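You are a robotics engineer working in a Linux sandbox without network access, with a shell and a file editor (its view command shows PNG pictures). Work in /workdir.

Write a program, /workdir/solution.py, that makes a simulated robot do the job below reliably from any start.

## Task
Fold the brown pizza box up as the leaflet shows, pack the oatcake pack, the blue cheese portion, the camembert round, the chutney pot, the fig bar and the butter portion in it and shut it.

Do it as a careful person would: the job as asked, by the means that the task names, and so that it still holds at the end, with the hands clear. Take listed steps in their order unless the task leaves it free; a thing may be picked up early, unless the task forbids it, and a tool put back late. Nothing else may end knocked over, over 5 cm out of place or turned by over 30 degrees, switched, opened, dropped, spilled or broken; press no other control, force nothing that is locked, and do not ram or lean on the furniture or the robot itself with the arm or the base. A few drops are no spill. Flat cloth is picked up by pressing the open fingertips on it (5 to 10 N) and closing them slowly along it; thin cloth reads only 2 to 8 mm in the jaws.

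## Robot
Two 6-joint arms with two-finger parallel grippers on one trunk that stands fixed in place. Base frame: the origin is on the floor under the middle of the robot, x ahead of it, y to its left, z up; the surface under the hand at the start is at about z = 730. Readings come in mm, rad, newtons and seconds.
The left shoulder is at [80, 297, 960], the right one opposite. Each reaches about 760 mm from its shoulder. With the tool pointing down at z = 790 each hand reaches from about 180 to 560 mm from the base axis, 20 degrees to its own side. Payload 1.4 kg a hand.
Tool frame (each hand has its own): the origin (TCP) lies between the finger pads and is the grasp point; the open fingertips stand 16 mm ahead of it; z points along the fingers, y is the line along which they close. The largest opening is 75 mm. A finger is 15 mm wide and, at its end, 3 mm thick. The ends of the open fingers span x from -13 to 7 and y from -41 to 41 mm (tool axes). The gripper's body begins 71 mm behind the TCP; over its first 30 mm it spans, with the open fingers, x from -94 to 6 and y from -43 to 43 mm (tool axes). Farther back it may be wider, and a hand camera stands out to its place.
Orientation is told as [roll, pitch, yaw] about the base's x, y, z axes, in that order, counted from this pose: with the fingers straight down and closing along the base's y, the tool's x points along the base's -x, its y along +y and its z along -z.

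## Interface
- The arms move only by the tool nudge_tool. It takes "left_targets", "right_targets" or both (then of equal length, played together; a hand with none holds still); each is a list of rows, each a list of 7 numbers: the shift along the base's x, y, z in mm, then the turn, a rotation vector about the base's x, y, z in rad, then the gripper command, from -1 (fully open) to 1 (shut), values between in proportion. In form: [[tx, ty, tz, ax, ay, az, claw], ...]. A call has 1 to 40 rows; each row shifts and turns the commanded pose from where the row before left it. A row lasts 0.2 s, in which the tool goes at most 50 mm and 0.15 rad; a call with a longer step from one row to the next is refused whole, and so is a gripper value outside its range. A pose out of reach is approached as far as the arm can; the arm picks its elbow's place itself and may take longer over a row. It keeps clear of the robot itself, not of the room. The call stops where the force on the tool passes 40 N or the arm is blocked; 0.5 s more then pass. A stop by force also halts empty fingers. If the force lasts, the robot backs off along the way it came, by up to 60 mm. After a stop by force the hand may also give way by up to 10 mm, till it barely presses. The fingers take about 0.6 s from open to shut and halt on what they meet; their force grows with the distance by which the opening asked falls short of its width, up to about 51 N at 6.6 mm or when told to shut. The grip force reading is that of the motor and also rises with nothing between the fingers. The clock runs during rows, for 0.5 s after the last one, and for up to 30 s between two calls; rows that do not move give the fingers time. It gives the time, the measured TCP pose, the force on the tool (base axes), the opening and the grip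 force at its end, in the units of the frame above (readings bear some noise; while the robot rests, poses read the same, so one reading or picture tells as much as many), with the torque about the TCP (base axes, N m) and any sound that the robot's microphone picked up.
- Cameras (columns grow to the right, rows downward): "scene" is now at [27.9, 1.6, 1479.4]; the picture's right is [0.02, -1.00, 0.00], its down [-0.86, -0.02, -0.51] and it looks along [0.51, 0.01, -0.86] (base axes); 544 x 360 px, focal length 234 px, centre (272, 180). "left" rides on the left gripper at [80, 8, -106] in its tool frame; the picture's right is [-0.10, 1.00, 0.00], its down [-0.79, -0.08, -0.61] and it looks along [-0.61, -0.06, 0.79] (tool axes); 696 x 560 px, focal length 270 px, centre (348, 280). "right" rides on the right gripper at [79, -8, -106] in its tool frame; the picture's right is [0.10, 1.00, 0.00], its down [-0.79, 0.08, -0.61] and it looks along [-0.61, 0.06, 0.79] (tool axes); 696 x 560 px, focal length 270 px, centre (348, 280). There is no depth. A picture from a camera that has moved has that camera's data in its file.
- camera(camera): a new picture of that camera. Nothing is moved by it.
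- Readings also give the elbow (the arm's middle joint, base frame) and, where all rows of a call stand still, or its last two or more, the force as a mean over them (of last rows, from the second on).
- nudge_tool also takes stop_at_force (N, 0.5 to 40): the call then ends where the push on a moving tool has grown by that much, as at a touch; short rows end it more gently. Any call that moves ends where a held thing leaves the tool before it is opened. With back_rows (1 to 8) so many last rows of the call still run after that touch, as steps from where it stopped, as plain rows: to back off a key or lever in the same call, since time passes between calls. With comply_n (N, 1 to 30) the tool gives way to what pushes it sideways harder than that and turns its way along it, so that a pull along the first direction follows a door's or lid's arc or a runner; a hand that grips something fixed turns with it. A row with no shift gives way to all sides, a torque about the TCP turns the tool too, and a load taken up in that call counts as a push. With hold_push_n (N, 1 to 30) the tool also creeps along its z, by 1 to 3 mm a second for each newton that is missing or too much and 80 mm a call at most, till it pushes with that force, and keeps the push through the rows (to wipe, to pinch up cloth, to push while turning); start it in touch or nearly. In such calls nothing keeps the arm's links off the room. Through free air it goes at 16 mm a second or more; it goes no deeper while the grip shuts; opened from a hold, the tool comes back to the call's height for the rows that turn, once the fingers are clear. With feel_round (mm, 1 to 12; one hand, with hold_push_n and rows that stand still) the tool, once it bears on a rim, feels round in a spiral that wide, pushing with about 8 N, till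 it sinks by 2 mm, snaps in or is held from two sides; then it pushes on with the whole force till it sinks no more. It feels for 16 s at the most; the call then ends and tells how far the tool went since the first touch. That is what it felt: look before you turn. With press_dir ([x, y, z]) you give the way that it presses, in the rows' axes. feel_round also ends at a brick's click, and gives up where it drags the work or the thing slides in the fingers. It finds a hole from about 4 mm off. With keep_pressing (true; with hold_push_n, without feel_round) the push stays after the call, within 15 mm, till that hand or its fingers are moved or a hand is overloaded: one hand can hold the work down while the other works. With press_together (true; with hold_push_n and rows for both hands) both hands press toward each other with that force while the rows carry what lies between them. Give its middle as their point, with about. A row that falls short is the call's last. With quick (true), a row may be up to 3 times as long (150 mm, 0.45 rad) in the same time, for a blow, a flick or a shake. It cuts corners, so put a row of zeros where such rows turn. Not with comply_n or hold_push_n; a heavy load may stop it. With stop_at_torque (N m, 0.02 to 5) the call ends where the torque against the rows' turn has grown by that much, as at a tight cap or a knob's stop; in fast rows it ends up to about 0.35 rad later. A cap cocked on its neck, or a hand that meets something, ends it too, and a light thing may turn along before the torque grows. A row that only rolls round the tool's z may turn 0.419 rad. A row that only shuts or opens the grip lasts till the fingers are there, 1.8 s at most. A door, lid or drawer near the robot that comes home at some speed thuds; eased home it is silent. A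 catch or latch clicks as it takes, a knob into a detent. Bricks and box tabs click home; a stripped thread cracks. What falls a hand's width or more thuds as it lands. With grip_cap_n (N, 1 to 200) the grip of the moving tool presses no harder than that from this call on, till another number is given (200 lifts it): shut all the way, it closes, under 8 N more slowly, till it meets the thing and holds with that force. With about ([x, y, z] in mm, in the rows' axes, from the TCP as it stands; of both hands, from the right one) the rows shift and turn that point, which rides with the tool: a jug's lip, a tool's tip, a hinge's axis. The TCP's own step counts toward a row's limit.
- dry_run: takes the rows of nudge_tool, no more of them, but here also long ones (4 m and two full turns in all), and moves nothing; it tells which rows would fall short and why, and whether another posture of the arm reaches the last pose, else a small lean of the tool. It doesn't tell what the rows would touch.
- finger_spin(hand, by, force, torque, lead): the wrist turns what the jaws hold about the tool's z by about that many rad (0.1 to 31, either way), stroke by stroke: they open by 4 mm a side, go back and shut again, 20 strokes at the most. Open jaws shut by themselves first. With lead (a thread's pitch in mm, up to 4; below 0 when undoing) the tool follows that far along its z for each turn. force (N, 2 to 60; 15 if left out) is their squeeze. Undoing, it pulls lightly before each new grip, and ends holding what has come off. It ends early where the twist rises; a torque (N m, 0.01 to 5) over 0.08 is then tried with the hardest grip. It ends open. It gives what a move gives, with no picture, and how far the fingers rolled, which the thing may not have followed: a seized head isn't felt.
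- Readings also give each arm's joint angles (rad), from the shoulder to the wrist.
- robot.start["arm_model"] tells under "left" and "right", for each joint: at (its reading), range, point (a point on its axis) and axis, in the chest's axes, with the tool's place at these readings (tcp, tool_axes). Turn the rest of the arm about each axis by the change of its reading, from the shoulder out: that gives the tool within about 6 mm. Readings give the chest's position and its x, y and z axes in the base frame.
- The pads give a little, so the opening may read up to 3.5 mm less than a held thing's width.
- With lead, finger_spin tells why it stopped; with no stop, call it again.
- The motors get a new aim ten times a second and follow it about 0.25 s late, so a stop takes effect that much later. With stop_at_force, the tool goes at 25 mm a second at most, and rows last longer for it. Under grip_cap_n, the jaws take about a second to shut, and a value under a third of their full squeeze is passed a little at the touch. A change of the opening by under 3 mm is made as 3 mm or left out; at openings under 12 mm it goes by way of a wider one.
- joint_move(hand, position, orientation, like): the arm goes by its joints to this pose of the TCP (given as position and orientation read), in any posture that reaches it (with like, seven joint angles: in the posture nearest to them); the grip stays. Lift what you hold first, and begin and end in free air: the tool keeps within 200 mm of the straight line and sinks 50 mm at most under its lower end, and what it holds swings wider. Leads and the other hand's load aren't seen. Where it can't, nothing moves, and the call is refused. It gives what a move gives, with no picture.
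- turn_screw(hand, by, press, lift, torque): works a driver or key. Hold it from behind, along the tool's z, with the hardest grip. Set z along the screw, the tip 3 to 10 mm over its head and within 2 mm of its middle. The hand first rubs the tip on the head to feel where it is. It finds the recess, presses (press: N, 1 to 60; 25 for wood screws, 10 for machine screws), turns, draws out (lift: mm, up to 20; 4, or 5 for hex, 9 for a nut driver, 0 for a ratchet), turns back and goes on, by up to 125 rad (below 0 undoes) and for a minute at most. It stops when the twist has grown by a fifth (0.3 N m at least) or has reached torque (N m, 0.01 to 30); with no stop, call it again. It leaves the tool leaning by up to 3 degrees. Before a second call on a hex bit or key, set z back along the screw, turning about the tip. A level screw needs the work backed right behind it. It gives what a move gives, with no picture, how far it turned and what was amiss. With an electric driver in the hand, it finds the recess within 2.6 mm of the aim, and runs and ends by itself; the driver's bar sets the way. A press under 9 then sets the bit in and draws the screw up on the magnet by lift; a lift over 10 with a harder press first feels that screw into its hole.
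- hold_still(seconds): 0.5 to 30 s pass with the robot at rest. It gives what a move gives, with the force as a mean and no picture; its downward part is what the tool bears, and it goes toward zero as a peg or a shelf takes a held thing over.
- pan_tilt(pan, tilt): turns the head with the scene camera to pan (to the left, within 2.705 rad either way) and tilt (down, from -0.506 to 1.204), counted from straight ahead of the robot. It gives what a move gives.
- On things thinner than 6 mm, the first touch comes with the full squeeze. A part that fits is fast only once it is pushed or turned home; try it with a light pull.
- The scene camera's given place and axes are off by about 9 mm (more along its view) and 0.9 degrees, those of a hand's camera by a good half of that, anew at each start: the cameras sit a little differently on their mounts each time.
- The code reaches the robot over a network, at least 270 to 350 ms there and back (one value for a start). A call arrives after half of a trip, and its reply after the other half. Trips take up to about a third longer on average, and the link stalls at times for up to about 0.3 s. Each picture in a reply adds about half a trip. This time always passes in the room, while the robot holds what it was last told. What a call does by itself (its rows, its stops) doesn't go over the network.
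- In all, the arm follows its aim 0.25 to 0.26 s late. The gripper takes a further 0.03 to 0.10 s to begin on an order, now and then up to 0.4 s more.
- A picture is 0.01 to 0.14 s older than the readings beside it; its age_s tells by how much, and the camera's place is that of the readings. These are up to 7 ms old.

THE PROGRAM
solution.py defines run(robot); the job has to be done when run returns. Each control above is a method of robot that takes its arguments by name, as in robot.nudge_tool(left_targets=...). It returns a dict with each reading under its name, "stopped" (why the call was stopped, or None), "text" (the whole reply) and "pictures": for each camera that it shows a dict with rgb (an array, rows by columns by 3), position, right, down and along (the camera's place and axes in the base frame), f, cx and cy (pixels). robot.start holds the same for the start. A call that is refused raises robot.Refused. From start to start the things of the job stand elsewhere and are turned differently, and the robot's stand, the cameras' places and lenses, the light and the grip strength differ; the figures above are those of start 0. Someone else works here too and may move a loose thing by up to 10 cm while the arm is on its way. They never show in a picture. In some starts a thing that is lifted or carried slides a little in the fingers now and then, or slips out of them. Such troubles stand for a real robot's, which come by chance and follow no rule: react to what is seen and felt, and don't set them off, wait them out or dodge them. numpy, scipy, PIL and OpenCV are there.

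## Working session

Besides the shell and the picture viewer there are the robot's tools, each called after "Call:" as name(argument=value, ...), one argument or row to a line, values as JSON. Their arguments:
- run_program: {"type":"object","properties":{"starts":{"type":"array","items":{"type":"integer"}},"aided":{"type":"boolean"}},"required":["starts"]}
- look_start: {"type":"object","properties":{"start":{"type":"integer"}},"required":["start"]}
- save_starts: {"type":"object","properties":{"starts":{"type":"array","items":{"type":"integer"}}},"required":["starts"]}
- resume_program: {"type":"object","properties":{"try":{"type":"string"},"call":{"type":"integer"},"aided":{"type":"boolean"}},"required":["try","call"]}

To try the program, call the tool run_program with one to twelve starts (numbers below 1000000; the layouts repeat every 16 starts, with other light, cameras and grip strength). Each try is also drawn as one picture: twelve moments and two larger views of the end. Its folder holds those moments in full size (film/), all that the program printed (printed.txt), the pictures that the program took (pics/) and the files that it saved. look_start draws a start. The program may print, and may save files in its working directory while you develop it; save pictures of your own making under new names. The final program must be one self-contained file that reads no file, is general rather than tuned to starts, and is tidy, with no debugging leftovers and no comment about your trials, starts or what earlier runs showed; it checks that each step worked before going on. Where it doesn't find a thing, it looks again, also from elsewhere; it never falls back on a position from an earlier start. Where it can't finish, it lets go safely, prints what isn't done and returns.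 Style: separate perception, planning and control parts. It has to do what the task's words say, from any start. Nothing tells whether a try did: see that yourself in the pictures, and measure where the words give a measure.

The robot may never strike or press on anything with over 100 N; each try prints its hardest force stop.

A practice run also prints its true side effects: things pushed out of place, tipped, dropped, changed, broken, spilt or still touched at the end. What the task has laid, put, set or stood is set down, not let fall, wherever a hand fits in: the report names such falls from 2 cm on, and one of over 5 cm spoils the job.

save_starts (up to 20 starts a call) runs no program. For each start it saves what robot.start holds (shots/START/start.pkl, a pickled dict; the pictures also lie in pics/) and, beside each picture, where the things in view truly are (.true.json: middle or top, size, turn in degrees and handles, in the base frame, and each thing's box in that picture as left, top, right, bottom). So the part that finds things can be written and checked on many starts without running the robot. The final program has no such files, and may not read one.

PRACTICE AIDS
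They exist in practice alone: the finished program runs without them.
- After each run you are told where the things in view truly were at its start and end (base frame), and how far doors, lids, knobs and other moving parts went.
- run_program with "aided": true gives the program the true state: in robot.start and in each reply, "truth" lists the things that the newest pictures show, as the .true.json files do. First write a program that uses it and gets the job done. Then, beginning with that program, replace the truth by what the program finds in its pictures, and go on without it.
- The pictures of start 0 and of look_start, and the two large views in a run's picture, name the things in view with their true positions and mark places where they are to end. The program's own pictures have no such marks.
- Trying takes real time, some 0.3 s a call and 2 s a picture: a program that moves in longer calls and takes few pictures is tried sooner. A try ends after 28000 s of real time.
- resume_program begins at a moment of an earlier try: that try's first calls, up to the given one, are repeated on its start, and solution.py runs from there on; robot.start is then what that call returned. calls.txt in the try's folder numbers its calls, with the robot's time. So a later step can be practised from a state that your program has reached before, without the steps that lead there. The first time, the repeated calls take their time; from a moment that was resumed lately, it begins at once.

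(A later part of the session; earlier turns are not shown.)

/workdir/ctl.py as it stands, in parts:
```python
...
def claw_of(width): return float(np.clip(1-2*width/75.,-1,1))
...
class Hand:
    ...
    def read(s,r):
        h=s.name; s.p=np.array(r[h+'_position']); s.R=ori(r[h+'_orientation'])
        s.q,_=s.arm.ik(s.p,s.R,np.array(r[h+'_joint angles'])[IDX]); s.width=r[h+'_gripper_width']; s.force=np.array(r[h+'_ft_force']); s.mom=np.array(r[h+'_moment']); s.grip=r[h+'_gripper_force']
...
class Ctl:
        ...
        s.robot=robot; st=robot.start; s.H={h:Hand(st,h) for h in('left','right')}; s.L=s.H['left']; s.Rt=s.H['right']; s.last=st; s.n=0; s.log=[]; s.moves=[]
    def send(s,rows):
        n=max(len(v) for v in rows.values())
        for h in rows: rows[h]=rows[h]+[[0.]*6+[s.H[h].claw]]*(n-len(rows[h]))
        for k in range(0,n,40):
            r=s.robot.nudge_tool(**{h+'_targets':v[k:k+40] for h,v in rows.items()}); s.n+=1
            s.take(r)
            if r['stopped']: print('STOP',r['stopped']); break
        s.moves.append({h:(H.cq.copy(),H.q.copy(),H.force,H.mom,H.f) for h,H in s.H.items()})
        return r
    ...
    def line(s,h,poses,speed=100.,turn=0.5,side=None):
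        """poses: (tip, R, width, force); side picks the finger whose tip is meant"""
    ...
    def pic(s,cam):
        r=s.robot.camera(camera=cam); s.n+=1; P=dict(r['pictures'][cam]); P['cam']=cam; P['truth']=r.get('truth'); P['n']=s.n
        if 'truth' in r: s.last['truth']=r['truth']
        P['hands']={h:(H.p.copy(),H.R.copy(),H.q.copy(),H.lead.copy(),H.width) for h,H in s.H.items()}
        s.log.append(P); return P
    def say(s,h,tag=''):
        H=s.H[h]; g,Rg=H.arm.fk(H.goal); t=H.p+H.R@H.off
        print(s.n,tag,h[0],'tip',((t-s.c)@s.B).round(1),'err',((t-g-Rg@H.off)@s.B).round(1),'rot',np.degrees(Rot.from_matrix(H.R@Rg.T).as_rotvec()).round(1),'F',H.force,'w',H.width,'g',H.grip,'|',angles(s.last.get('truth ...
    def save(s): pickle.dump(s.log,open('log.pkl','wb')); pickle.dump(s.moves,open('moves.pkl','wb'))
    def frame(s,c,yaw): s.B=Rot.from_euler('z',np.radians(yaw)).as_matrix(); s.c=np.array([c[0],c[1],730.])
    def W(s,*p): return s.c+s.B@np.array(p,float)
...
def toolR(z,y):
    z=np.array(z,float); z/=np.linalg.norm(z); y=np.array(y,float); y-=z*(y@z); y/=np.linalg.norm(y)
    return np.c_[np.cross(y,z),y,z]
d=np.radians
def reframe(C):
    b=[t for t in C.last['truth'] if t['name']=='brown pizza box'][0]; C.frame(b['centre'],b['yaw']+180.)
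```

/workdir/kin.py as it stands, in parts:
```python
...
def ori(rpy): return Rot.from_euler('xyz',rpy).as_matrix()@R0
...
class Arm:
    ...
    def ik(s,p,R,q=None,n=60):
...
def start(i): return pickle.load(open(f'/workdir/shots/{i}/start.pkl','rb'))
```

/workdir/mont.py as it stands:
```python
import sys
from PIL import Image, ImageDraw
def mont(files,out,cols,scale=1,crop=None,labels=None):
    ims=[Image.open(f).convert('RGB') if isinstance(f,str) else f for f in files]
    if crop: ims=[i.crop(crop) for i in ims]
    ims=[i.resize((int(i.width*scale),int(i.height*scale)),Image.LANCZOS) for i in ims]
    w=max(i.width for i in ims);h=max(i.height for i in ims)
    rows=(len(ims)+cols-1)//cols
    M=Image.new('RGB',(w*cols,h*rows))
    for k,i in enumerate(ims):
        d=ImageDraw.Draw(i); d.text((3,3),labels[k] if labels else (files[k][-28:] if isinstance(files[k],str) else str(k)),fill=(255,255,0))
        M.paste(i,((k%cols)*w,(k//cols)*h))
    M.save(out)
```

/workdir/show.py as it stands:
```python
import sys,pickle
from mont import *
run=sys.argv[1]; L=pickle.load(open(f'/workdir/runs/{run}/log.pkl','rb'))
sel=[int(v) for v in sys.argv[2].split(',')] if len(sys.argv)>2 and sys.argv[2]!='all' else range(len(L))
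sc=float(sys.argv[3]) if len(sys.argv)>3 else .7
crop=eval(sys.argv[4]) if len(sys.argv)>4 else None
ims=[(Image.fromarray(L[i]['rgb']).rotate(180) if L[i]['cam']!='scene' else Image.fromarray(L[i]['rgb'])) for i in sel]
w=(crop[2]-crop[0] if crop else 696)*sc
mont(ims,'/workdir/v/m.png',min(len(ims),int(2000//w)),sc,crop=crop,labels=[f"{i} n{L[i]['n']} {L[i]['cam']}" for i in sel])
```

View /workdir/v/m.png

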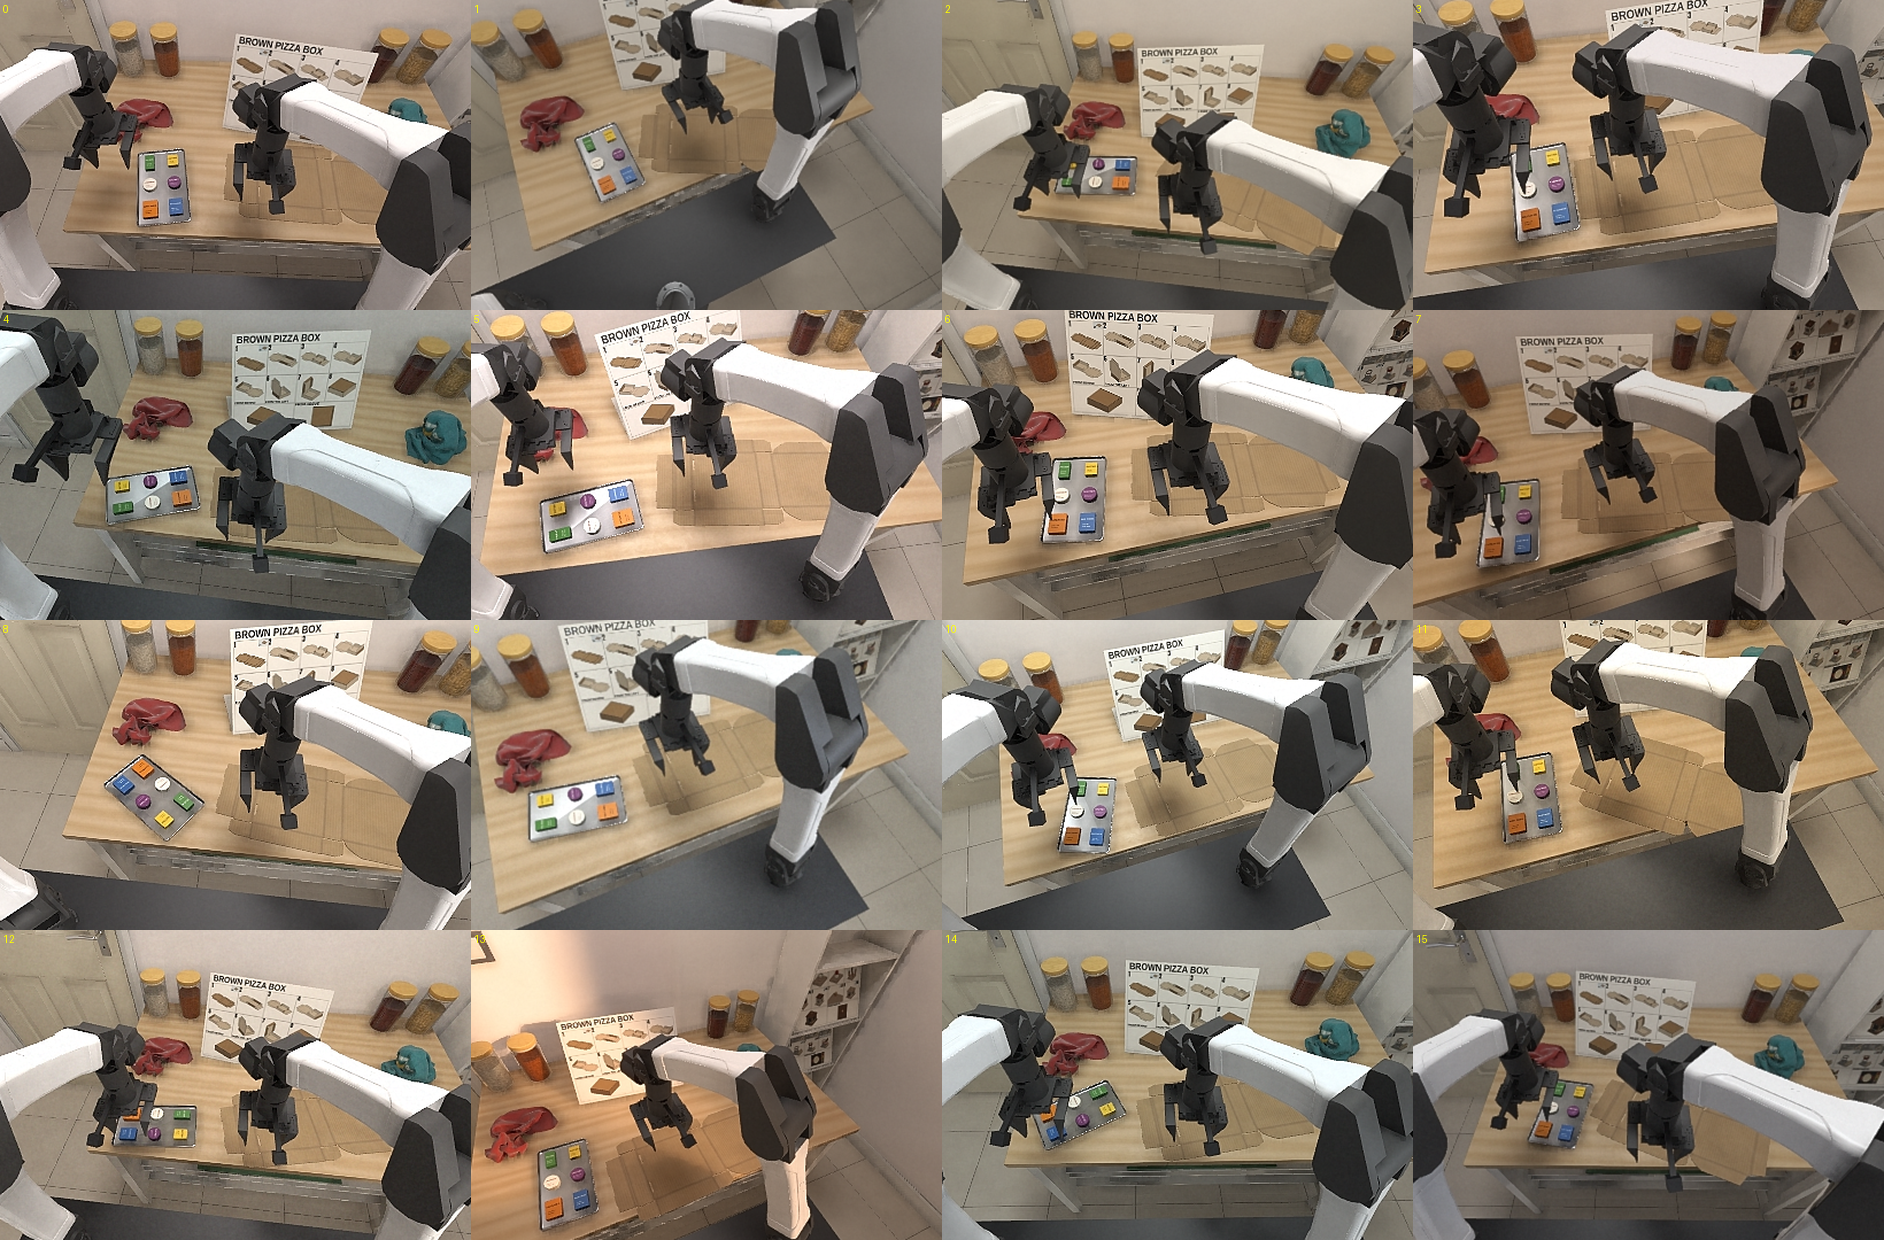

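```bash
cd /workdir; python3 - <<'E'
s=open('ctl.py').read()
s=s.replace("def send(s,rows):","def send(s,rows,**kw):").replace("for h,v in rows.items()}); s.n+=1","for h,v in rows.items()},**kw); s.n+=1")
open('ctl.py','w').write(s)
E
cat > e9.py <<'E'
def run(robot):
    C=Ctl(robot); C.frame([419,-136],1.5); W=C.W; H=C.Rt
    C.go('right',W(60,-30,120),ori(d([0,0,45])),75)
    for cap,N,phis,turn in [(6,14,[12],.5),(9,18,[12,22],.5),(6,14,[30],.5),(9,18,[40],.8)]:
        C.pic('scene'); reframe(C); B=C.B
        def RR(t): return toolR(B@[np.sin(d(t)),0,-np.cos(d(t))],-B@[1,0,0])
        # side=+1 finger is at -X (A on the base); tilt t>0 raises the +X finger
        def go(x,z,t,w=None,f=(0,0,0),sp=60,turn=.6,**kw):
            C.send({'right':C.line('right',[(W(x,-20,z),RR(t),w,B@f)],sp,side=1,turn=turn)},**kw); C.say('right',f'x{x:.0f} z{z:.0f} t{t}')
        go(78,40,-2,75,sp=150,grip_cap_n=200); go(78,8,-2); go(78,3,-2,f=(0,0,-N)); C.pic('right')
        # close with the cap; keep the commanded pose tracking finger A
        rows=C.line('right',[(W(78,-20,3),RR(-2),70,B@(0,0,-N))],60,side=1)
        for r in rows: r[6]=1
        rows+=[[0]*6+[1]]*5
        C.send({'right':rows},grip_cap_n=cap); C.say('right','closed'); C.pic('right')
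        w=H.width; H.claw=claw_of(w)
        for ph in phis:
            rows=C.line('right',[(W(78,-20,3),RR(ph),w-ph*ph/200,B@(0,0,-N))],60,side=1,turn=turn)
            for r in rows: r[6]=1
            C.send({'right':rows}); C.say('right',f'cap{cap} N{N} phi{ph}'); C.pic('right')
        go(78,3,phis[-1],75,f=(0,0,-3),grip_cap_n=200); go(70,70,phis[-1],75); C.pic('right')
    C.save()
E
cat kin.py ctl.py e9.py > solution.py
```

```text
(no output)
```

Call:
run_program(
  starts=[3],
  aided=true,
)

```text
start 3: the program crashed; ended at 55 s after 41 calls; force stops 0; side effects: none; picture: runs/012_start3/film.png
truly, at the start (base frame, mm): brown pizza box middle [419.0, -136.0, 731.0], turned -179.0 degrees; oatcake pack middle [337.0, 185.0, 743.0], turned -85.0 degrees; brown pizza box inside top [419.0, -138.0, 733.0], turned -179.0 degrees; blue cheese portion middle [343.0, 109.0, 742.0], turned -85.0 degrees; camembert round middle [422.0, 192.0, 743.0], turned -85.0 degrees; chutney pot middle [428.0, 117.0, 743.0], turned -85.0 degrees; fig bar middle [506.0, 200.0, 742.0], turned -85.0 degrees; butter portion middle [513.0, 124.0, 742.0], turned -85.0 degrees; brown pizza box right front ear middle [297.0, -14.0, 731.0], turned to -0.0 degrees (shut 90.0, open 0.0); brown pizza box right side middle [300.0, -139.0, 731.0], turned to 0.0 degrees (shut 90.0, open 0.0); brown pizza box front wall middle [415.0, -12.0, 731.0], turned to -0.0 degrees (shut 90.0, open 0.0); brown pizza box wall top middle [415.0, 15.0, 731.0], turned to -0.0 degrees (shut 90.0, open 0.0); brown pizza box inner wall middle [414.0, 43.0, 731.0], turned to 0.0 degrees (shut 90.0, open 0.0); brown pizza box right back ear middle [303.0, -262.0, 731.0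], turned to 0.0 degrees (shut 90.0, open 0.0); steel tray middle [425.0, 154.0, 736.0], turned -85.0 degrees; brown pizza box left front ear middle [534.0, -8.0, 731.0], turned to -0.0 degrees (shut 90.0, open 0.0)
truly, at the end (base frame, mm): brown pizza box middle [410.0, -139.0, 731.0], turned -177.0 degrees; oatcake pack middle [337.0, 185.0, 743.0], turned -85.0 degrees; brown pizza box inside top [410.0, -140.0, 733.0], turned -177.0 degrees; blue cheese portion middle [343.0, 109.0, 742.0], turned -85.0 degrees; camembert round middle [422.0, 192.0, 743.0], turned -85.0 degrees; chutney pot middle [428.0, 117.0, 743.0], turned -85.0 degrees; fig bar middle [506.0, 200.0, 742.0], turned -85.0 degrees; butter portion middle [513.0, 124.0, 742.0], turned -85.0 degrees; brown pizza box left side middle [528.0, -133.0, 732.0], turned to 0.2 degrees (shut 90.0, open 0.0); brown pizza box left back ear middle [534.0, -256.0, 732.0], turned to 0.4 degrees (shut 90.0, open 0.0); brown pizza box left front ear middle [522.0, -8.0, 732.0], turned to 0.1 degrees (shut 90.0, open 0.0); brown pizza box back wall middle [415.0, -262.0, 732.0], turned to 0.0 degrees (shut 90.0, open 0.0); brown pizza box front wall middle [404.0, -15.0, 732.0], turned to 0.1 degrees (shut 90.0, open 0.0); brown pizza box wall top middle [403.0, 13.0, 732.0], turned to -0.0 degrees (shut 90.0, open 0.0); pizza box leaflet middle [717.0, -280.0, 863.0], turned -85.0 degrees; brown pizza box right side middle [291.0, -144.0, 732.0], turned to 0.0 degrees (shut 90.0, open 0.0)
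truly, parts that move: brown pizza box right front ear turns from 90 (shut) to 0 (open) degrees: -0 at the start, -0 to -0 on the way, -0 at the end; brown pizza box right side turns from 90 (shut) to 0 (open) degrees: 0 at the start, 0 to 0 on the way, 0 at the end; brown pizza box front wall turns from 90 (shut) to 0 (open) degrees: -0 at the start, -0 to 0.3 on the way, 0.1 at the end; brown pizza box wall top turns from 90 (shut) to 0 (open) degrees: -0 at the start, -0 to -0 on the way, -0 at the end; brown pizza box inner wall turns from 90 (shut) to 0 (open) degrees: 0 at the start, 0 to 0 on the way, -0 at the end; brown pizza box right back ear turns from 90 (shut) to 0 (open) degrees: 0 at the start, 0 to 0 on the way, 0 at the end; brown pizza box left front ear turns from 90 (shut) to 0 (open) degrees: -0 at the start, -0 to 0.1 on the way, 0.1 at the end; brown pizza box left side turns from 90 (shut) to 0 (open) degrees: 0 at the start, 0 to 0.2 on the way, 0.2 at the end
5 11.6] w 0.0 g 0.0 |  box=[427.0, -135.0, 731.0] -179.0 t0
25 x78 z3 t22 r tip [ 78.1 -21.4   1.5] err [ 0.1 -1.4 -1.5] rot [-0.2 -0.3  0. ] F [-3.6 -1.4 -0.4] w 74.5 g 0.2 |  box=[418.0, -137.0, 731.0] -178.0 t0
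26 x70 z70 t22 r tip [ 68.6 -20.6  67.9] err [-1.4 -0.6 -2.1] rot [-0.2 -0.   0.3] F [-0.1 -1.1 -2.2] w 74.5 g 0.2 |  box=[417.0, -137.0, 731.0] -178.0 t0
29 x78 z40 t-2 r tip [ 87.5 -17.2  40.4] err [9.5 2.8 0.4] rot [ 0.8 -2.5 -0.1] F [-9.3 -3.8  0. ] w 74.5 g 0.0 |  box=[417.0, -137.0, 731.0] -178.0 t0
30 x78 z8 t-2 r tip [ 76.8 -19.6  10.8] err [-1.2  0.4  2.8] rot [0.2 0.2 0.1] F [0.  0.7 2.3] w 74.5 g 0.0 |  box=[417.0, -137.0, 731.0] -178.0 t0
31 x78 z3 t-2 r tip [ 76.5 -18.3   1.2] err [-1.5  1.7 -1.8] rot [0.6 0.3 0.1] F [-7.  -2.  15.7] w 74.5 g 0.1 |  box=[417.0, -137.0, 731.0] -178.0 t0
33 closed r tip [ 76.  -15.4   2. ] err [-2.   4.6 -1. ] rot [0.9 0.3 0.1] F [ 4.9  2.8 12.2] w 56.8 g 4.0 |  box=[419.0, -137.0, 731.0] -178.0 t0
35 cap6 N14 phi30 r tip [ 70.  -16.9  -8.2] err [ -8.    3.2 -11.2] rot [1.1 1.5 0.8] F [4.5 1.8 7.5] w 29.9 g 0.1 |  box=[417.0, -137.0, 731.0] -178.0 t0
37 x78 z3 t30 r tip [ 75.6 -19.4   0.3] err [-2.4  0.6 -2.7] rot [ 0.3 -0.2 -0.1] F [-2.1 -0.6 -0.3] w 74.5 g 0.1 |  box=[410.0, -138.0, 731.0] -177.0 t0
38 x70 z70 t30 r tip [ 70.4 -20.   67.6] err [ 0.4 -0.  -2.4] rot [-0.   0.2  0.2] F [ 0.5  0.1 -3.3] w 74.8 g 0.0 |  box=[410.0, -139.0, 731.0] -177.0 t0
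Traceback (most recent call last):
  File "solution.py", line 121, in run
    go(78,40,-2,75,sp=150,grip_cap_n=200); go(78,8,-2); go(78,3,-2,f=(0,0,-N)); C.pic('right')
    ~~^^^^^^^^^^^^^^^^^^^^^^^^^^^^^^^^^^^
  File "solution.py", line 120, in go
    C.send({'right':C.line('right',[(W(x,-20,z),RR(t),w,B@f)],sp,side=1,turn=turn)},**kw); C.say('right',f'x{x:.0f} z{z:.0f} t{t}')
    ~~~~~~^^^^^^^^^^^^^^^^^^^^^^^^^^^^^^^^^^^^^^^^^^^^^^^^^^^^^^^^^^^^^^^^^^^^^^^^^^^^^^^
  File "solution.py", line 63, in send
    r=s.robot.nudge_tool(**{h+'_targets':v[k:k+40] for h,v in rows.items()},**kw); s.n+=1
Refused: row 1 steps farther than a row can; nothing moved
```

```bash
cd /workdir; head -22 runs/012_start3/printed.txt; python3 show.py 012_start3 1,2,3,4,6,7,8,12,13 .9 "(0,100,696,560)"
```

```text
3 x78 z40 t-2 r tip [ 75.7 -18.2  41.5] err [-2.3  1.8  1.5] rot [ 0.1  0.  -1.3] F [-10.1  -5.6   0.6] w 75.1 g 0.1 |  box=[419.0, -136.0, 731.0] -179.0 t0
4 x78 z8 t-2 r tip [ 77.2 -18.4  10.3] err [-0.8  1.6  2.3] rot [ 0.2 -0.2  0.1] F [ 0.2 -0.3  2.6] w 75.1 g 0.1 |  box=[419.0, -136.0, 731.0] -179.0 t0
5 x78 z3 t-2 r tip [ 75.3 -17.8   1.3] err [-2.7  2.2 -1.7] rot [0.5 0.4 0.2] F [ 0.8 -0.4 16. ] w 75.1 g 0.0 |  box=[419.0, -136.0, 731.0] -179.0 t0
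7 closed r tip [ 74.  -17.4   2. ] err [-4.   2.6 -1. ] rot [0.7 0.5 0.1] F [ 6.4  3.1 13.2] w 64.6 g 5.7 |  box=[420.0, -136.0, 731.0] -179.0 t0
9 cap6 N14 phi12 r tip [ 72.3 -18.4  -1.1] err [-5.7  1.6 -4.1] rot [0.4 1.6 0.3] F [ 2.2  1.2 12.8] w 53.4 g 0.1 |  box=[421.0, -136.0, 731.0] -179.0 t0
11 x78 z3 t12 r tip [ 77.9 -21.1   6.7] err [-0.1 -1.1  3.7] rot [-0.   0.   0.1] F [-6.2 -0.9  0.4] w 73.4 g 0.1 |  box=[421.0, -136.0, 732.0] -178.0 t0
12 x70 z70 t12 r tip [ 69.1 -20.6  66.9] err [-0.9 -0.6 -3.1] rot [-0.1  0.4 -0. ] F [ 2.1  0.5 -2.3] w 73.4 g 0.1 |  box=[421.0, -136.0, 732.0] -178.0 t0
15 x78 z40 t-2 r tip [ 89.1 -18.6  41. ] err [11.1  1.5  1. ] rot [ 0.6 -2.4 -0.3] F [-8.  -1.8  1.6] w 73.4 g 0.3 |  box=[421.0, -136.0, 732.0] -178.0 t0
16 x78 z8 t-2 r tip [ 77.4 -20.6  10.3] err [-0.6 -0.6  2.3] rot [ 0.2  0.1 -0.2] F [-0.4  0.3  2.3] w 73.4 g 0.1 |  box=[421.0, -136.0, 732.0] -178.0 t0
17 x78 z3 t-2 r tip [ 77.1 -19.6   0.5] err [-0.9  0.4 -2.5] rot [0.6 0.1 0. ] F [ 5.5  2.7 20. ] w 73.4 g 0.0 |  box=[421.0, -136.0, 731.0] -178.0 t0
19 closed r tip [ 74.3 -16.9   1.4] err [-3.7  3.1 -1.6] rot [0.9 0.4 0. ] F [-2.1 -0.6 15.3] w 52.4 g 3.6 |  box=[423.0, -135.0, 731.0] -178.0 t0
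21 cap9 N18 phi12 r tip [ 76.6 -16.8  -4.3] err [-1.4  3.2 -7.3] rot [ 0.9 -0.1  0.4] F [ 2.3  0.8 13.8] w 25.2 g 0.1 |  box=[424.0, -135.0, 731.0] -178.0 t0
23 cap9 N18 phi22 r tip [ 68.  -17.6 -12. ] err [-10.    2.4 -15. ] rot [0.6 2.1 0.3] F [ 3.   1.5 11.6] w 0.0 g 0.0 |  box=[427.0, -135.0, 731.0] -179.0 t0
25 x78 z3 t22 r tip [ 78.1 -21.4   1.5] err [ 0.1 -1.4 -1.5] rot [-0.2 -0.3  0. ] F [-3.6 -1.4 -0.4] w 74.5 g 0.2 |  box=[418.0, -137.0, 731.0] -178.0 t0
26 x70 z70 t22 r tip [ 68.6 -20.6  67.9] err [-1.4 -0.6 -2.1] rot [-0.2 -0.   0.3] F [-0.1 -1.1 -2.2] w 74.5 g 0.2 |  box=[417.0, -137.0, 731.0] -178.0 t0
29 x78 z40 t-2 r tip [ 87.5 -17.2  40.4] err [9.5 2.8 0.4] rot [ 0.8 -2.5 -0.1] F [-9.3 -3.8  0. ] w 74.5 g 0.0 |  box=[417.0, -137.0, 731.0] -178.0 t0
30 x78 z8 t-2 r tip [ 76.8 -19.6  10.8] err [-1.2  0.4  2.8] rot [0.2 0.2 0.1] F [0.  0.7 2.3] w 74.5 g 0.0 |  box=[417.0, -137.0, 731.0] -178.0 t0
31 x78 z3 t-2 r tip [ 76.5 -18.3   1.2] err [-1.5  1.7 -1.8] rot [0.6 0.3 0.1] F [-7.  -2.  15.7] w 74.5 g 0.1 |  box=[417.0, -137.0, 731.0] -178.0 t0
33 closed r tip [ 76.  -15.4   2. ] err [-2.   4.6 -1. ] rot [0.9 0.3 0.1] F [ 4.9  2.8 12.2] w 56.8 g 4.0 |  box=[419.0, -137.0, 731.0] -178.0 t0
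35 cap6 N14 phi30 r tip [ 70.  -16.9  -8.2] err [ -8.    3.2 -11.2] rot [1.1 1.5 0.8] F [4.5 1.8 7.5] w 29.9 g 0.1 |  box=[417.0, -137.0, 731.0] -178.0 t0
37 x78 z3 t30 r tip [ 75.6 -19.4   0.3] err [-2.4  0.6 -2.7] rot [ 0.3 -0.2 -0.1] F [-2.1 -0.6 -0.3] w 74.5 g 0.1 |  box=[410.0, -138.0, 731.0] -177.0 t0
38 x70 z70 t30 r tip [ 70.4 -20.   67.6] err [ 0.4 -0.  -2.4] rot [-0.   0.2  0.2] F [ 0.5  0.1 -3.3] w 74.8 g 0.0 |  box=[410.0, -139.0, 731.0] -177.0 t0Traceback (most recent call last):
  File "/workdir/show.py", line 3, in <module>
    run=sys.argv[1]; L=pickle.load(open(f'/workdir/runs/{run}/log.pkl','rb'))
                                   ~~~~^^^^^^^^^^^^^^^^^^^^^^^^^^^^^^^^^^^^^
FileNotFoundError: [Errno 2] No such file or directory: '/workdir/runs/012_start3/log.pkl'
```

View /workdir/v/m.png

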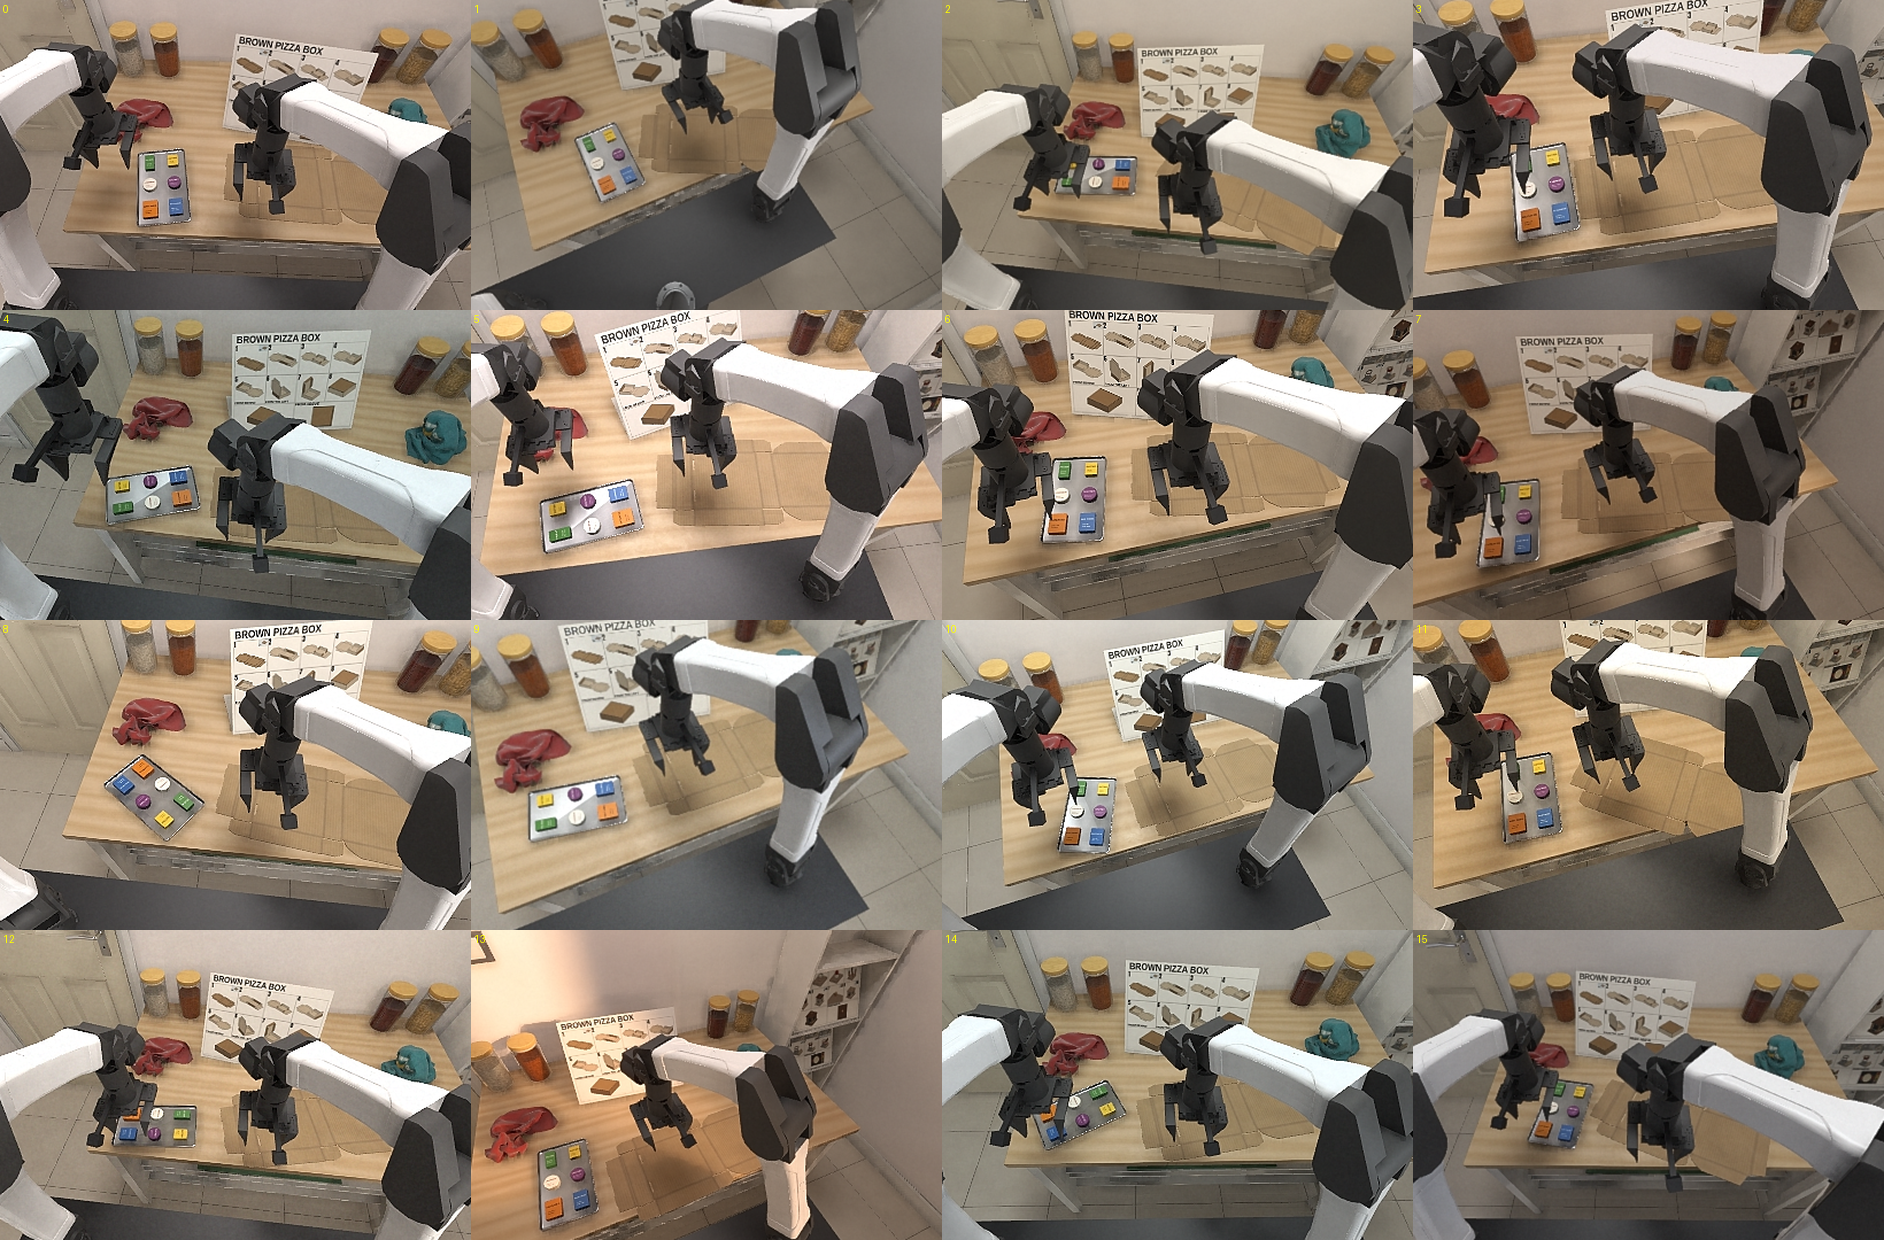

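```bash
cd /workdir; cat > show.py <<'E'
import sys,glob
from mont import *
run=glob.glob(f'/workdir/runs/{sys.argv[1]}*')[0]; F=sorted(f for f in glob.glob(run+'/pics/*.png') if not f.split('/')[-1].startswith('000'))
if len(sys.argv)<3: print([f.split('/')[-1][:-4] for f in F]); sys.exit()
sel=F if sys.argv[2]=='all' else [f for f in F if sys.argv[2] in f.split('/')[-1]] if sys.argv[2][0].isalpha() else [f for v in sys.argv[2].split(',') for f in F if int(f.split('/')[-1].split('_')[0])==int(v)]
sc=float(sys.argv[3]) if len(sys.argv)>3 else .7
crop=eval(sys.argv[4]) if len(sys.argv)>4 else None
ims=[Image.open(f).convert('RGB').rotate(0 if 'scene' in f else 180) for f in sel]
w=(crop[2]-crop[0] if crop else max(i.width for i in ims))*sc
mont(ims,'/workdir/v/m.png',min(len(ims),int(1700//w)),sc,crop=crop,labels=[f.split('/')[-1][:-4] for f in sel])
E
python3 show.py 012; python3 show.py 012 6,8,10,18,20,32,34,36 1.3 "(190,150,510,350)"
```

```text
['002_scene', '007_right', '009_right', '011_right', '015_right', '016_scene', '021_right', '023_right', '025_right', '028_right', '032_right', '033_scene', '038_right', '040_right', '043_right', '046_right', '047_scene']
```

View /workdir/v/m.png

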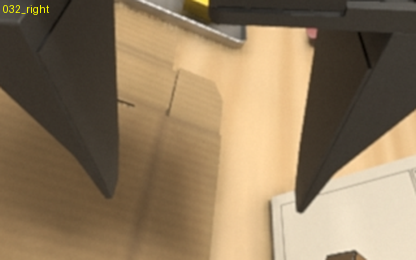

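```bash
cd /workdir; python3 show.py 012 7,9,11,21,23,38,40,43 1.3 "(190,150,510,350)"
```

```text
(no output)
```

View /workdir/v/m.png

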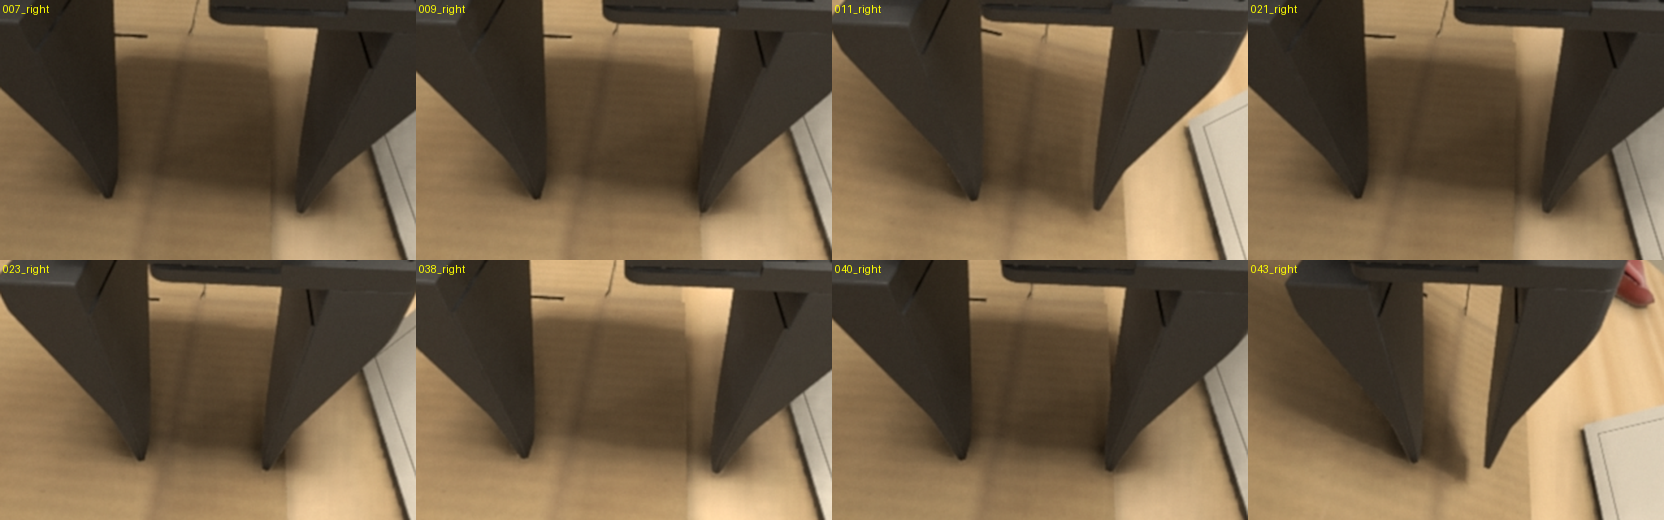

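```bash
cd /workdir; cat > e10.py <<'E'
def run(robot):
    C=Ctl(robot); C.frame([419,-136],1.5); W=C.W
    R=ori(d([0,0,0])); goal=np.array([362,-150.])
    C.go('right',W(30,-70,60),R,75); C.pic('scene')
    C.go('right',W(30,-70,8),R,75,speed=60); C.go('right',W(30,-70,2),R,75,[0,0,-7],speed=40);C.say('right')
    p=W(30,-70,2)
    for k in range(4):
        reframe(C); e=np.r_[goal-C.c[:2],0]
        if np.linalg.norm(e)<4: break
        p=p+e; C.go('right',p,R,75,2.5*e/np.linalg.norm(e)+[0,0,-7],speed=50);C.say('right')
    C.go('right',p,R,75,speed=40); C.go('right',p+[0,0,30],R,75,speed=40);C.say('right'); reframe(C)
    C.go('right',W(-60,-120,100),ori(d([0,0,90])),75)
    RL=ori(d([0,-25,-55]))
    C.go('left',W(50,60,60),RL,75);C.go('left',W(50,60,10),RL,75,speed=60); C.go('left',W(50,60,8),RL,75,[0,0,-7],40); C.say('left'); reframe(C); B=C.B
    def RR(t): return toolR(B@[np.sin(d(t)),0,-np.cos(d(t))],B@[1,0,0])
    def go(x,z,t=15,w=40,f=(0,0,0),sp=50,say=True):
        C.send({'right':C.line('right',[(W(x,-60,z),RR(t),w,B@f)],sp,side=1,turn=0.6)})
        if say: C.say('right',f'x{x:.0f} z{z:.0f} t{t} w{w}')
    go(-158,40,sp=100,w=0);go(-158,-22,w=0); C.pic('scene');C.pic('left')
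    def g(x,z,**k): go(x,z,w=0,t=25,**k)
    for path in ([(-132,-22),(-130,-4)],[(-132,-22),(-128,5)],[(-132,-22),(-126,5),(-120,12)],[(-150,-22),(-132,-22),(-126,5),(-110,20)],[(-150,0),(-126,5),(-97,25)],[(-150,10),(-120,10),(-85,28)],[(-150,10),(-110,20),(-70,22)],[(-150,10),(-110,20),(-70,22),(-55,12)]):
        for p in path[:-1]: g(*p,say=False)
        g(*path[-1]); C.pic('left') if path[-1][0]>-100 else None
        g(-158,max(path[-1][1]-15,-22)); g(-158,-22,say=False)
    C.pic('right')
    C.save()
E
cat kin.py ctl.py e10.py > solution.py
```

```text
(no output)
```

Call:
run_program(
  starts=[3],
  aided=true,
)

```text
start 3: the program ran to its end; ended at 133 s after 61 calls; force stops 0; side effects: graze is still touched; picture: runs/013_start3/film.png
truly, at the start (base frame, mm): brown pizza box middle [419.0, -136.0, 731.0], turned -179.0 degrees; oatcake pack middle [337.0, 185.0, 743.0], turned -85.0 degrees; brown pizza box inside top [419.0, -138.0, 733.0], turned -179.0 degrees; blue cheese portion middle [343.0, 109.0, 742.0], turned -85.0 degrees; camembert round middle [422.0, 192.0, 743.0], turned -85.0 degrees; chutney pot middle [428.0, 117.0, 743.0], turned -85.0 degrees; fig bar middle [506.0, 200.0, 742.0], turned -85.0 degrees; butter portion middle [513.0, 124.0, 742.0], turned -85.0 degrees; brown pizza box right front ear middle [297.0, -14.0, 731.0], turned to -0.0 degrees (shut 90.0, open 0.0); brown pizza box right side middle [300.0, -139.0, 731.0], turned to 0.0 degrees (shut 90.0, open 0.0); brown pizza box front wall middle [415.0, -12.0, 731.0], turned to -0.0 degrees (shut 90.0, open 0.0); brown pizza box wall top middle [415.0, 15.0, 731.0], turned to -0.0 degrees (shut 90.0, open 0.0); brown pizza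 box inner wall middle [414.0, 43.0, 731.0], turned to 0.0 degrees (shut 90.0, open 0.0); brown pizza box right back ear middle [303.0, -262.0, 731.0], turned to 0.0 degrees (shut 90.0, open 0.0); steel tray middle [425.0, 154.0, 736.0], turned -85.0 degrees; brown pizza box left front ear middle [534.0, -8.0, 731.0], turned to -0.0 degrees (shut 90.0, open 0.0)
truly, at the end (base frame, mm): brown pizza box middle [364.0, -149.0, 731.0], turned -177.0 degrees; oatcake pack middle [337.0, 185.0, 743.0], turned -85.0 degrees; brown pizza box inside top [364.0, -150.0, 733.0], turned -177.0 degrees; blue cheese portion middle [343.0, 109.0, 742.0], turned -85.0 degrees; chutney pot middle [428.0, 117.0, 743.0], turned -85.0 degrees; butter portion middle [513.0, 124.0, 742.0], turned -85.0 degrees; brown pizza box front wall middle [357.0, -25.0, 731.0], turned to 0.0 degrees (shut 90.0, open 0.0); brown pizza box left front ear middle [475.0, -17.0, 732.0], turned to 0.0 degrees (shut 90.0, open 0.0); brown pizza box right side middle [246.0, -156.0, 732.0], turned to 0.2 degrees (shut 90.0, open 0.0); brown pizza box wall top middle [355.0, 3.0, 732.0], turned to 0.0 degrees (shut 90.0, open 0.0); brown pizza box left side middle [483.0, -142.0, 732.0], turned to 0.1 degrees (shut 90.0, open 0.0); brown pizza box right back ear middle [253.0, -279.0, 732.0], turned to 0.2 degrees (shut 90.0, open 0.0); brown pizza box inner wall middle [354.0, 30.0, 732.0], turned to 0.0 degrees (shut 90.0, open 0.0); brown pizza box back wall middle [372.0, -272.0, 731.0], turned to 0.0 degrees (shut 90.0, open 0.0); brown pizza box right front ear middle [238.0, -31.0, 732.0], turned to -0.0 degrees (shut 90.0, open 0.0); brown pizza box left back ear middle [490.0, -265.0, 732.0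], turned to 0.2 degrees (shut 90.0, open 0.0)
truly, parts that move: brown pizza box right front ear turns from 90 (shut) to 0 (open) degrees: -0 at the start, -0 to -0 on the way, -0 at the end; brown pizza box right side turns from 90 (shut) to 0 (open) degrees: 0 at the start, 0 to 0.2 on the way, 0.2 at the end; brown pizza box front wall turns from 90 (shut) to 0 (open) degrees: -0 at the start, -0 to -0 on the way, 0 at the end; brown pizza box wall top turns from 90 (shut) to 0 (open) degrees: -0 at the start, -0 to -0 on the way, 0 at the end; brown pizza box inner wall turns from 90 (shut) to 0 (open) degrees: 0 at the start, 0 to 0 on the way, 0 at the end; brown pizza box right back ear turns from 90 (shut) to 0 (open) degrees: 0 at the start, 0 to 0.2 on the way, 0.2 at the end; brown pizza box left front ear turns from 90 (shut) to 0 (open) degrees: -0 at the start, -0 to -0 on the way, 0 at the end; brown pizza box back wall turns from 90 (shut) to 0 (open) degrees: -0 at the start, -0 to -0 on the way, 0 at the end
rr [-17.2 -23.   68.1] rot [-11.7   1.2  34.6] F [-0.3  1.  -3.7] w 0.0 g 38.8 |  box=[364.0, -149.0, 731.0] -177.0 t0
IK short right [ 209.357 -217.187  735.   ] 107.0
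34 x-158 z5 t25 w0 r tip [-91.8 -50.  129.7] err [-16.6 -23.4  68.1] rot [-17.6  -1.8  32.1] F [ 0.3 -2.3 -3.2] w 0.0 g 38.2 |  box=[364.0, -149.0, 731.0] -177.0 t0
IK short right [ 209.357 -217.187  708.   ] 92.5
IK short right [ 217.346 -216.768  730.   ] 93.4
IK short right [ 241.313 -215.512  735.   ] 45.0
38 x-97 z25 t25 w0 r tip [-110.7  -83.5   93.7] err [-13.7 -23.5  68.7] rot [-11.4   0.6  34.3] F [ 0.4  1.7 -2.6] w 0.0 g 38.3 |  box=[364.0, -149.0, 731.0] -177.0 t0
IK short right [ 209.357 -217.187  740.   ] 102.8
40 x-158 z10 t25 w0 r tip [-97.7 -53.6 137.4] err [-16.4 -24.6  68.7] rot [-17.4  -1.6  32. ] F [ 0.3 -1.7 -3.6] w 0.0 g 38.4 |  box=[364.0, -149.0, 731.0] -177.0 t0
IK short right [ 209.357 -217.187  708.   ] 92.5
IK short right [ 217.346 -216.768  740.   ] 88.9
IK short right [ 247.305 -215.198  740.   ] 31.8
44 x-85 z28 t25 w0 r tip [-96.6 -83.6 100.6] err [-11.6 -23.6  72.6] rot [-11.5  -0.   34.3] F [-3.5  2.  -1.2] w 0.0 g 38.7 |  box=[364.0, -149.0, 731.0] -177.0 t0
IK short right [ 209.357 -217.187  743.   ] 99.6
46 x-158 z13 t25 w0 r tip [-101.8  -55.8  140.1] err [-16.7 -25.2  68. ] rot [-17.2  -2.1  32.1] F [ 0.6 -1.6 -3.2] w 0.0 g 38.7 |  box=[364.0, -149.0, 731.0] -177.0 t0
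IK short right [ 209.357 -217.187  708.   ] 92.5
IK short right [ 217.346 -216.768  740.   ] 88.9
IK short right [ 257.291 -214.675  750.   ] 8.0
50 x-70 z22 t25 w0 r tip [-100.2  -84.4   83.2] err [-30.2 -24.4  61.2] rot [-10.9   4.2  34.9] F [-3.7  0.9 -0.6] w 0.0 g 38.3 |  box=[364.0, -149.0, 731.0] -177.0 t0
IK short right [ 209.357 -217.187  737.   ] 105.5
52 x-158 z7 t25 w0 r tip [-93.2 -53.  132.7] err [-15.6 -25.4  68. ] rot [-17.5  -2.   31.7] F [ 0.8 -2.4 -3.6] w 0.0 g 39.1 |  box=[364.0, -149.0, 731.0] -177.0 t0
IK short right [ 209.357 -217.187  708.   ] 92.5
IK short right [ 217.346 -216.768  740.   ] 88.9
IK short right [ 257.291 -214.675  750.   ] 8.0
57 x-55 z12 t25 w0 r tip [-81.2 -84.3  73.2] err [-26.2 -24.3  61.2] rot [-11.    3.2  35. ] F [-3.4  1.8 -0.4] w 0.0 g 38.3 |  box=[364.0, -149.0, 731.0] -177.0 t0
IK short right [ 209.357 -217.187  727.   ] 110.0
59 x-158 z-3 t25 w0 r tip [-83.1 -48.3 113.5] err [-15.3 -24.7  68.4] rot [-17.8  -2.   31.6] F [ 0.9 -2.1 -2.3] w 0.0 g 38.6 |  box=[364.0, -149.0, 731.0] -177.0 t0
IK short right [ 209.357 -217.187  708.   ] 92.5
```

```bash
cd /workdir; cat > reach.py <<'E'
from kin import *
st=start(3); A=Arm(st,'right'); print(A.rng.round(2)); print(A.pt.round(0)); print(A.ax.round(2)); print(A.at, A.tcp)
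for z in (-20,0,50,100,200):
  s=f'z{z}: '
  for r in range(140,760,40):
    ok=[]
    for p in range(-90,111,5):
        R=ori(np.radians([0,-p,0])); P=np.array([60+r,-300,730+z])-R[:,2]*16
        q,e=A.ik(P,R,[0,.4,1.4,1.2,1.56,0],n=150)
        if e<.5 and (q>A.rng[:,0]+.03).all() and (q<A.rng[:,1]-.03).all(): ok.append(p)
    s+=f' {r}:[{min(ok)},{max(ok)}]' if ok else ''
  print(s)
E
python3 reach.py
```

```text
[[-2.58  3.02]
 [-1.54  2.06]
 [ 0.03  3.05]
 [-1.54  1.54]
 [ 0.03  3.11]
 [-2.06  2.06]]
[[  60. -300.  919.]
 [  76. -288.  960.]
 [ 166. -220. 1198.]
 [ 368.  -69. 1182.]
 [ 400.  -45. 1108.]
 [ 368.  -69. 1073.]]
[[ 0.   0.   1. ]
 [-0.6  0.8  0. ]
 [-0.6  0.8  0. ]
 [-0.6  0.8  0. ]
 [-0.8 -0.6 -0. ]
 [ 0.  -0.  -1. ]]
[0.64368 0.44331 1.43204 1.26292 1.57359 0.62727] [324.7 -69.6 941.6]
z-20:  140:[-70,15] 180:[-60,20] 220:[-55,30] 260:[-45,45] 300:[-40,50] 340:[-30,55] 380:[-20,60] 420:[-15,65] 460:[-5,65] 500:[5,70] 540:[15,75] 580:[20,80] 620:[30,90] 660:[40,100] 700:[50,105] 740:[65,95]
z0:  140:[-70,15] 180:[-60,25] 220:[-55,30] 260:[-45,40] 300:[-35,50] 340:[-30,55] 380:[-20,60] 420:[-15,65] 460:[-5,70] 500:[5,75] 540:[15,80] 580:[20,85] 620:[30,90] 660:[40,95] 700:[50,110] 740:[65,100]
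z50:  140:[-70,20] 180:[-60,30] 220:[-50,35] 260:[-40,45] 300:[-35,55] 340:[-25,60] 380:[-20,65] 420:[-10,70] 460:[-5,75] 500:[5,75] 540:[15,80] 580:[25,85] 620:[30,90] 660:[40,100] 700:[50,110] 740:[65,110]
z100:  140:[-60,40] 180:[-50,40] 220:[-45,45] 260:[-35,50] 300:[-30,55] 340:[-20,70] 380:[-15,70] 420:[-10,75] 460:[0,80] 500:[10,80] 540:[15,85] 580:[25,90] 620:[35,95] 660:[45,100] 700:[50,110] 740:[65,110]
z200:  140:[-30,50] 180:[-25,60] 220:[-20,65] 260:[-15,70] 300:[-10,70] 340:[-5,80] 380:[0,85] 420:[5,85] 460:[10,90] 500:[15,90] 540:[25,95] 580:[30,100] 620:[40,100] 660:[50,105] 700:[60,110] 740:[70,110]
```

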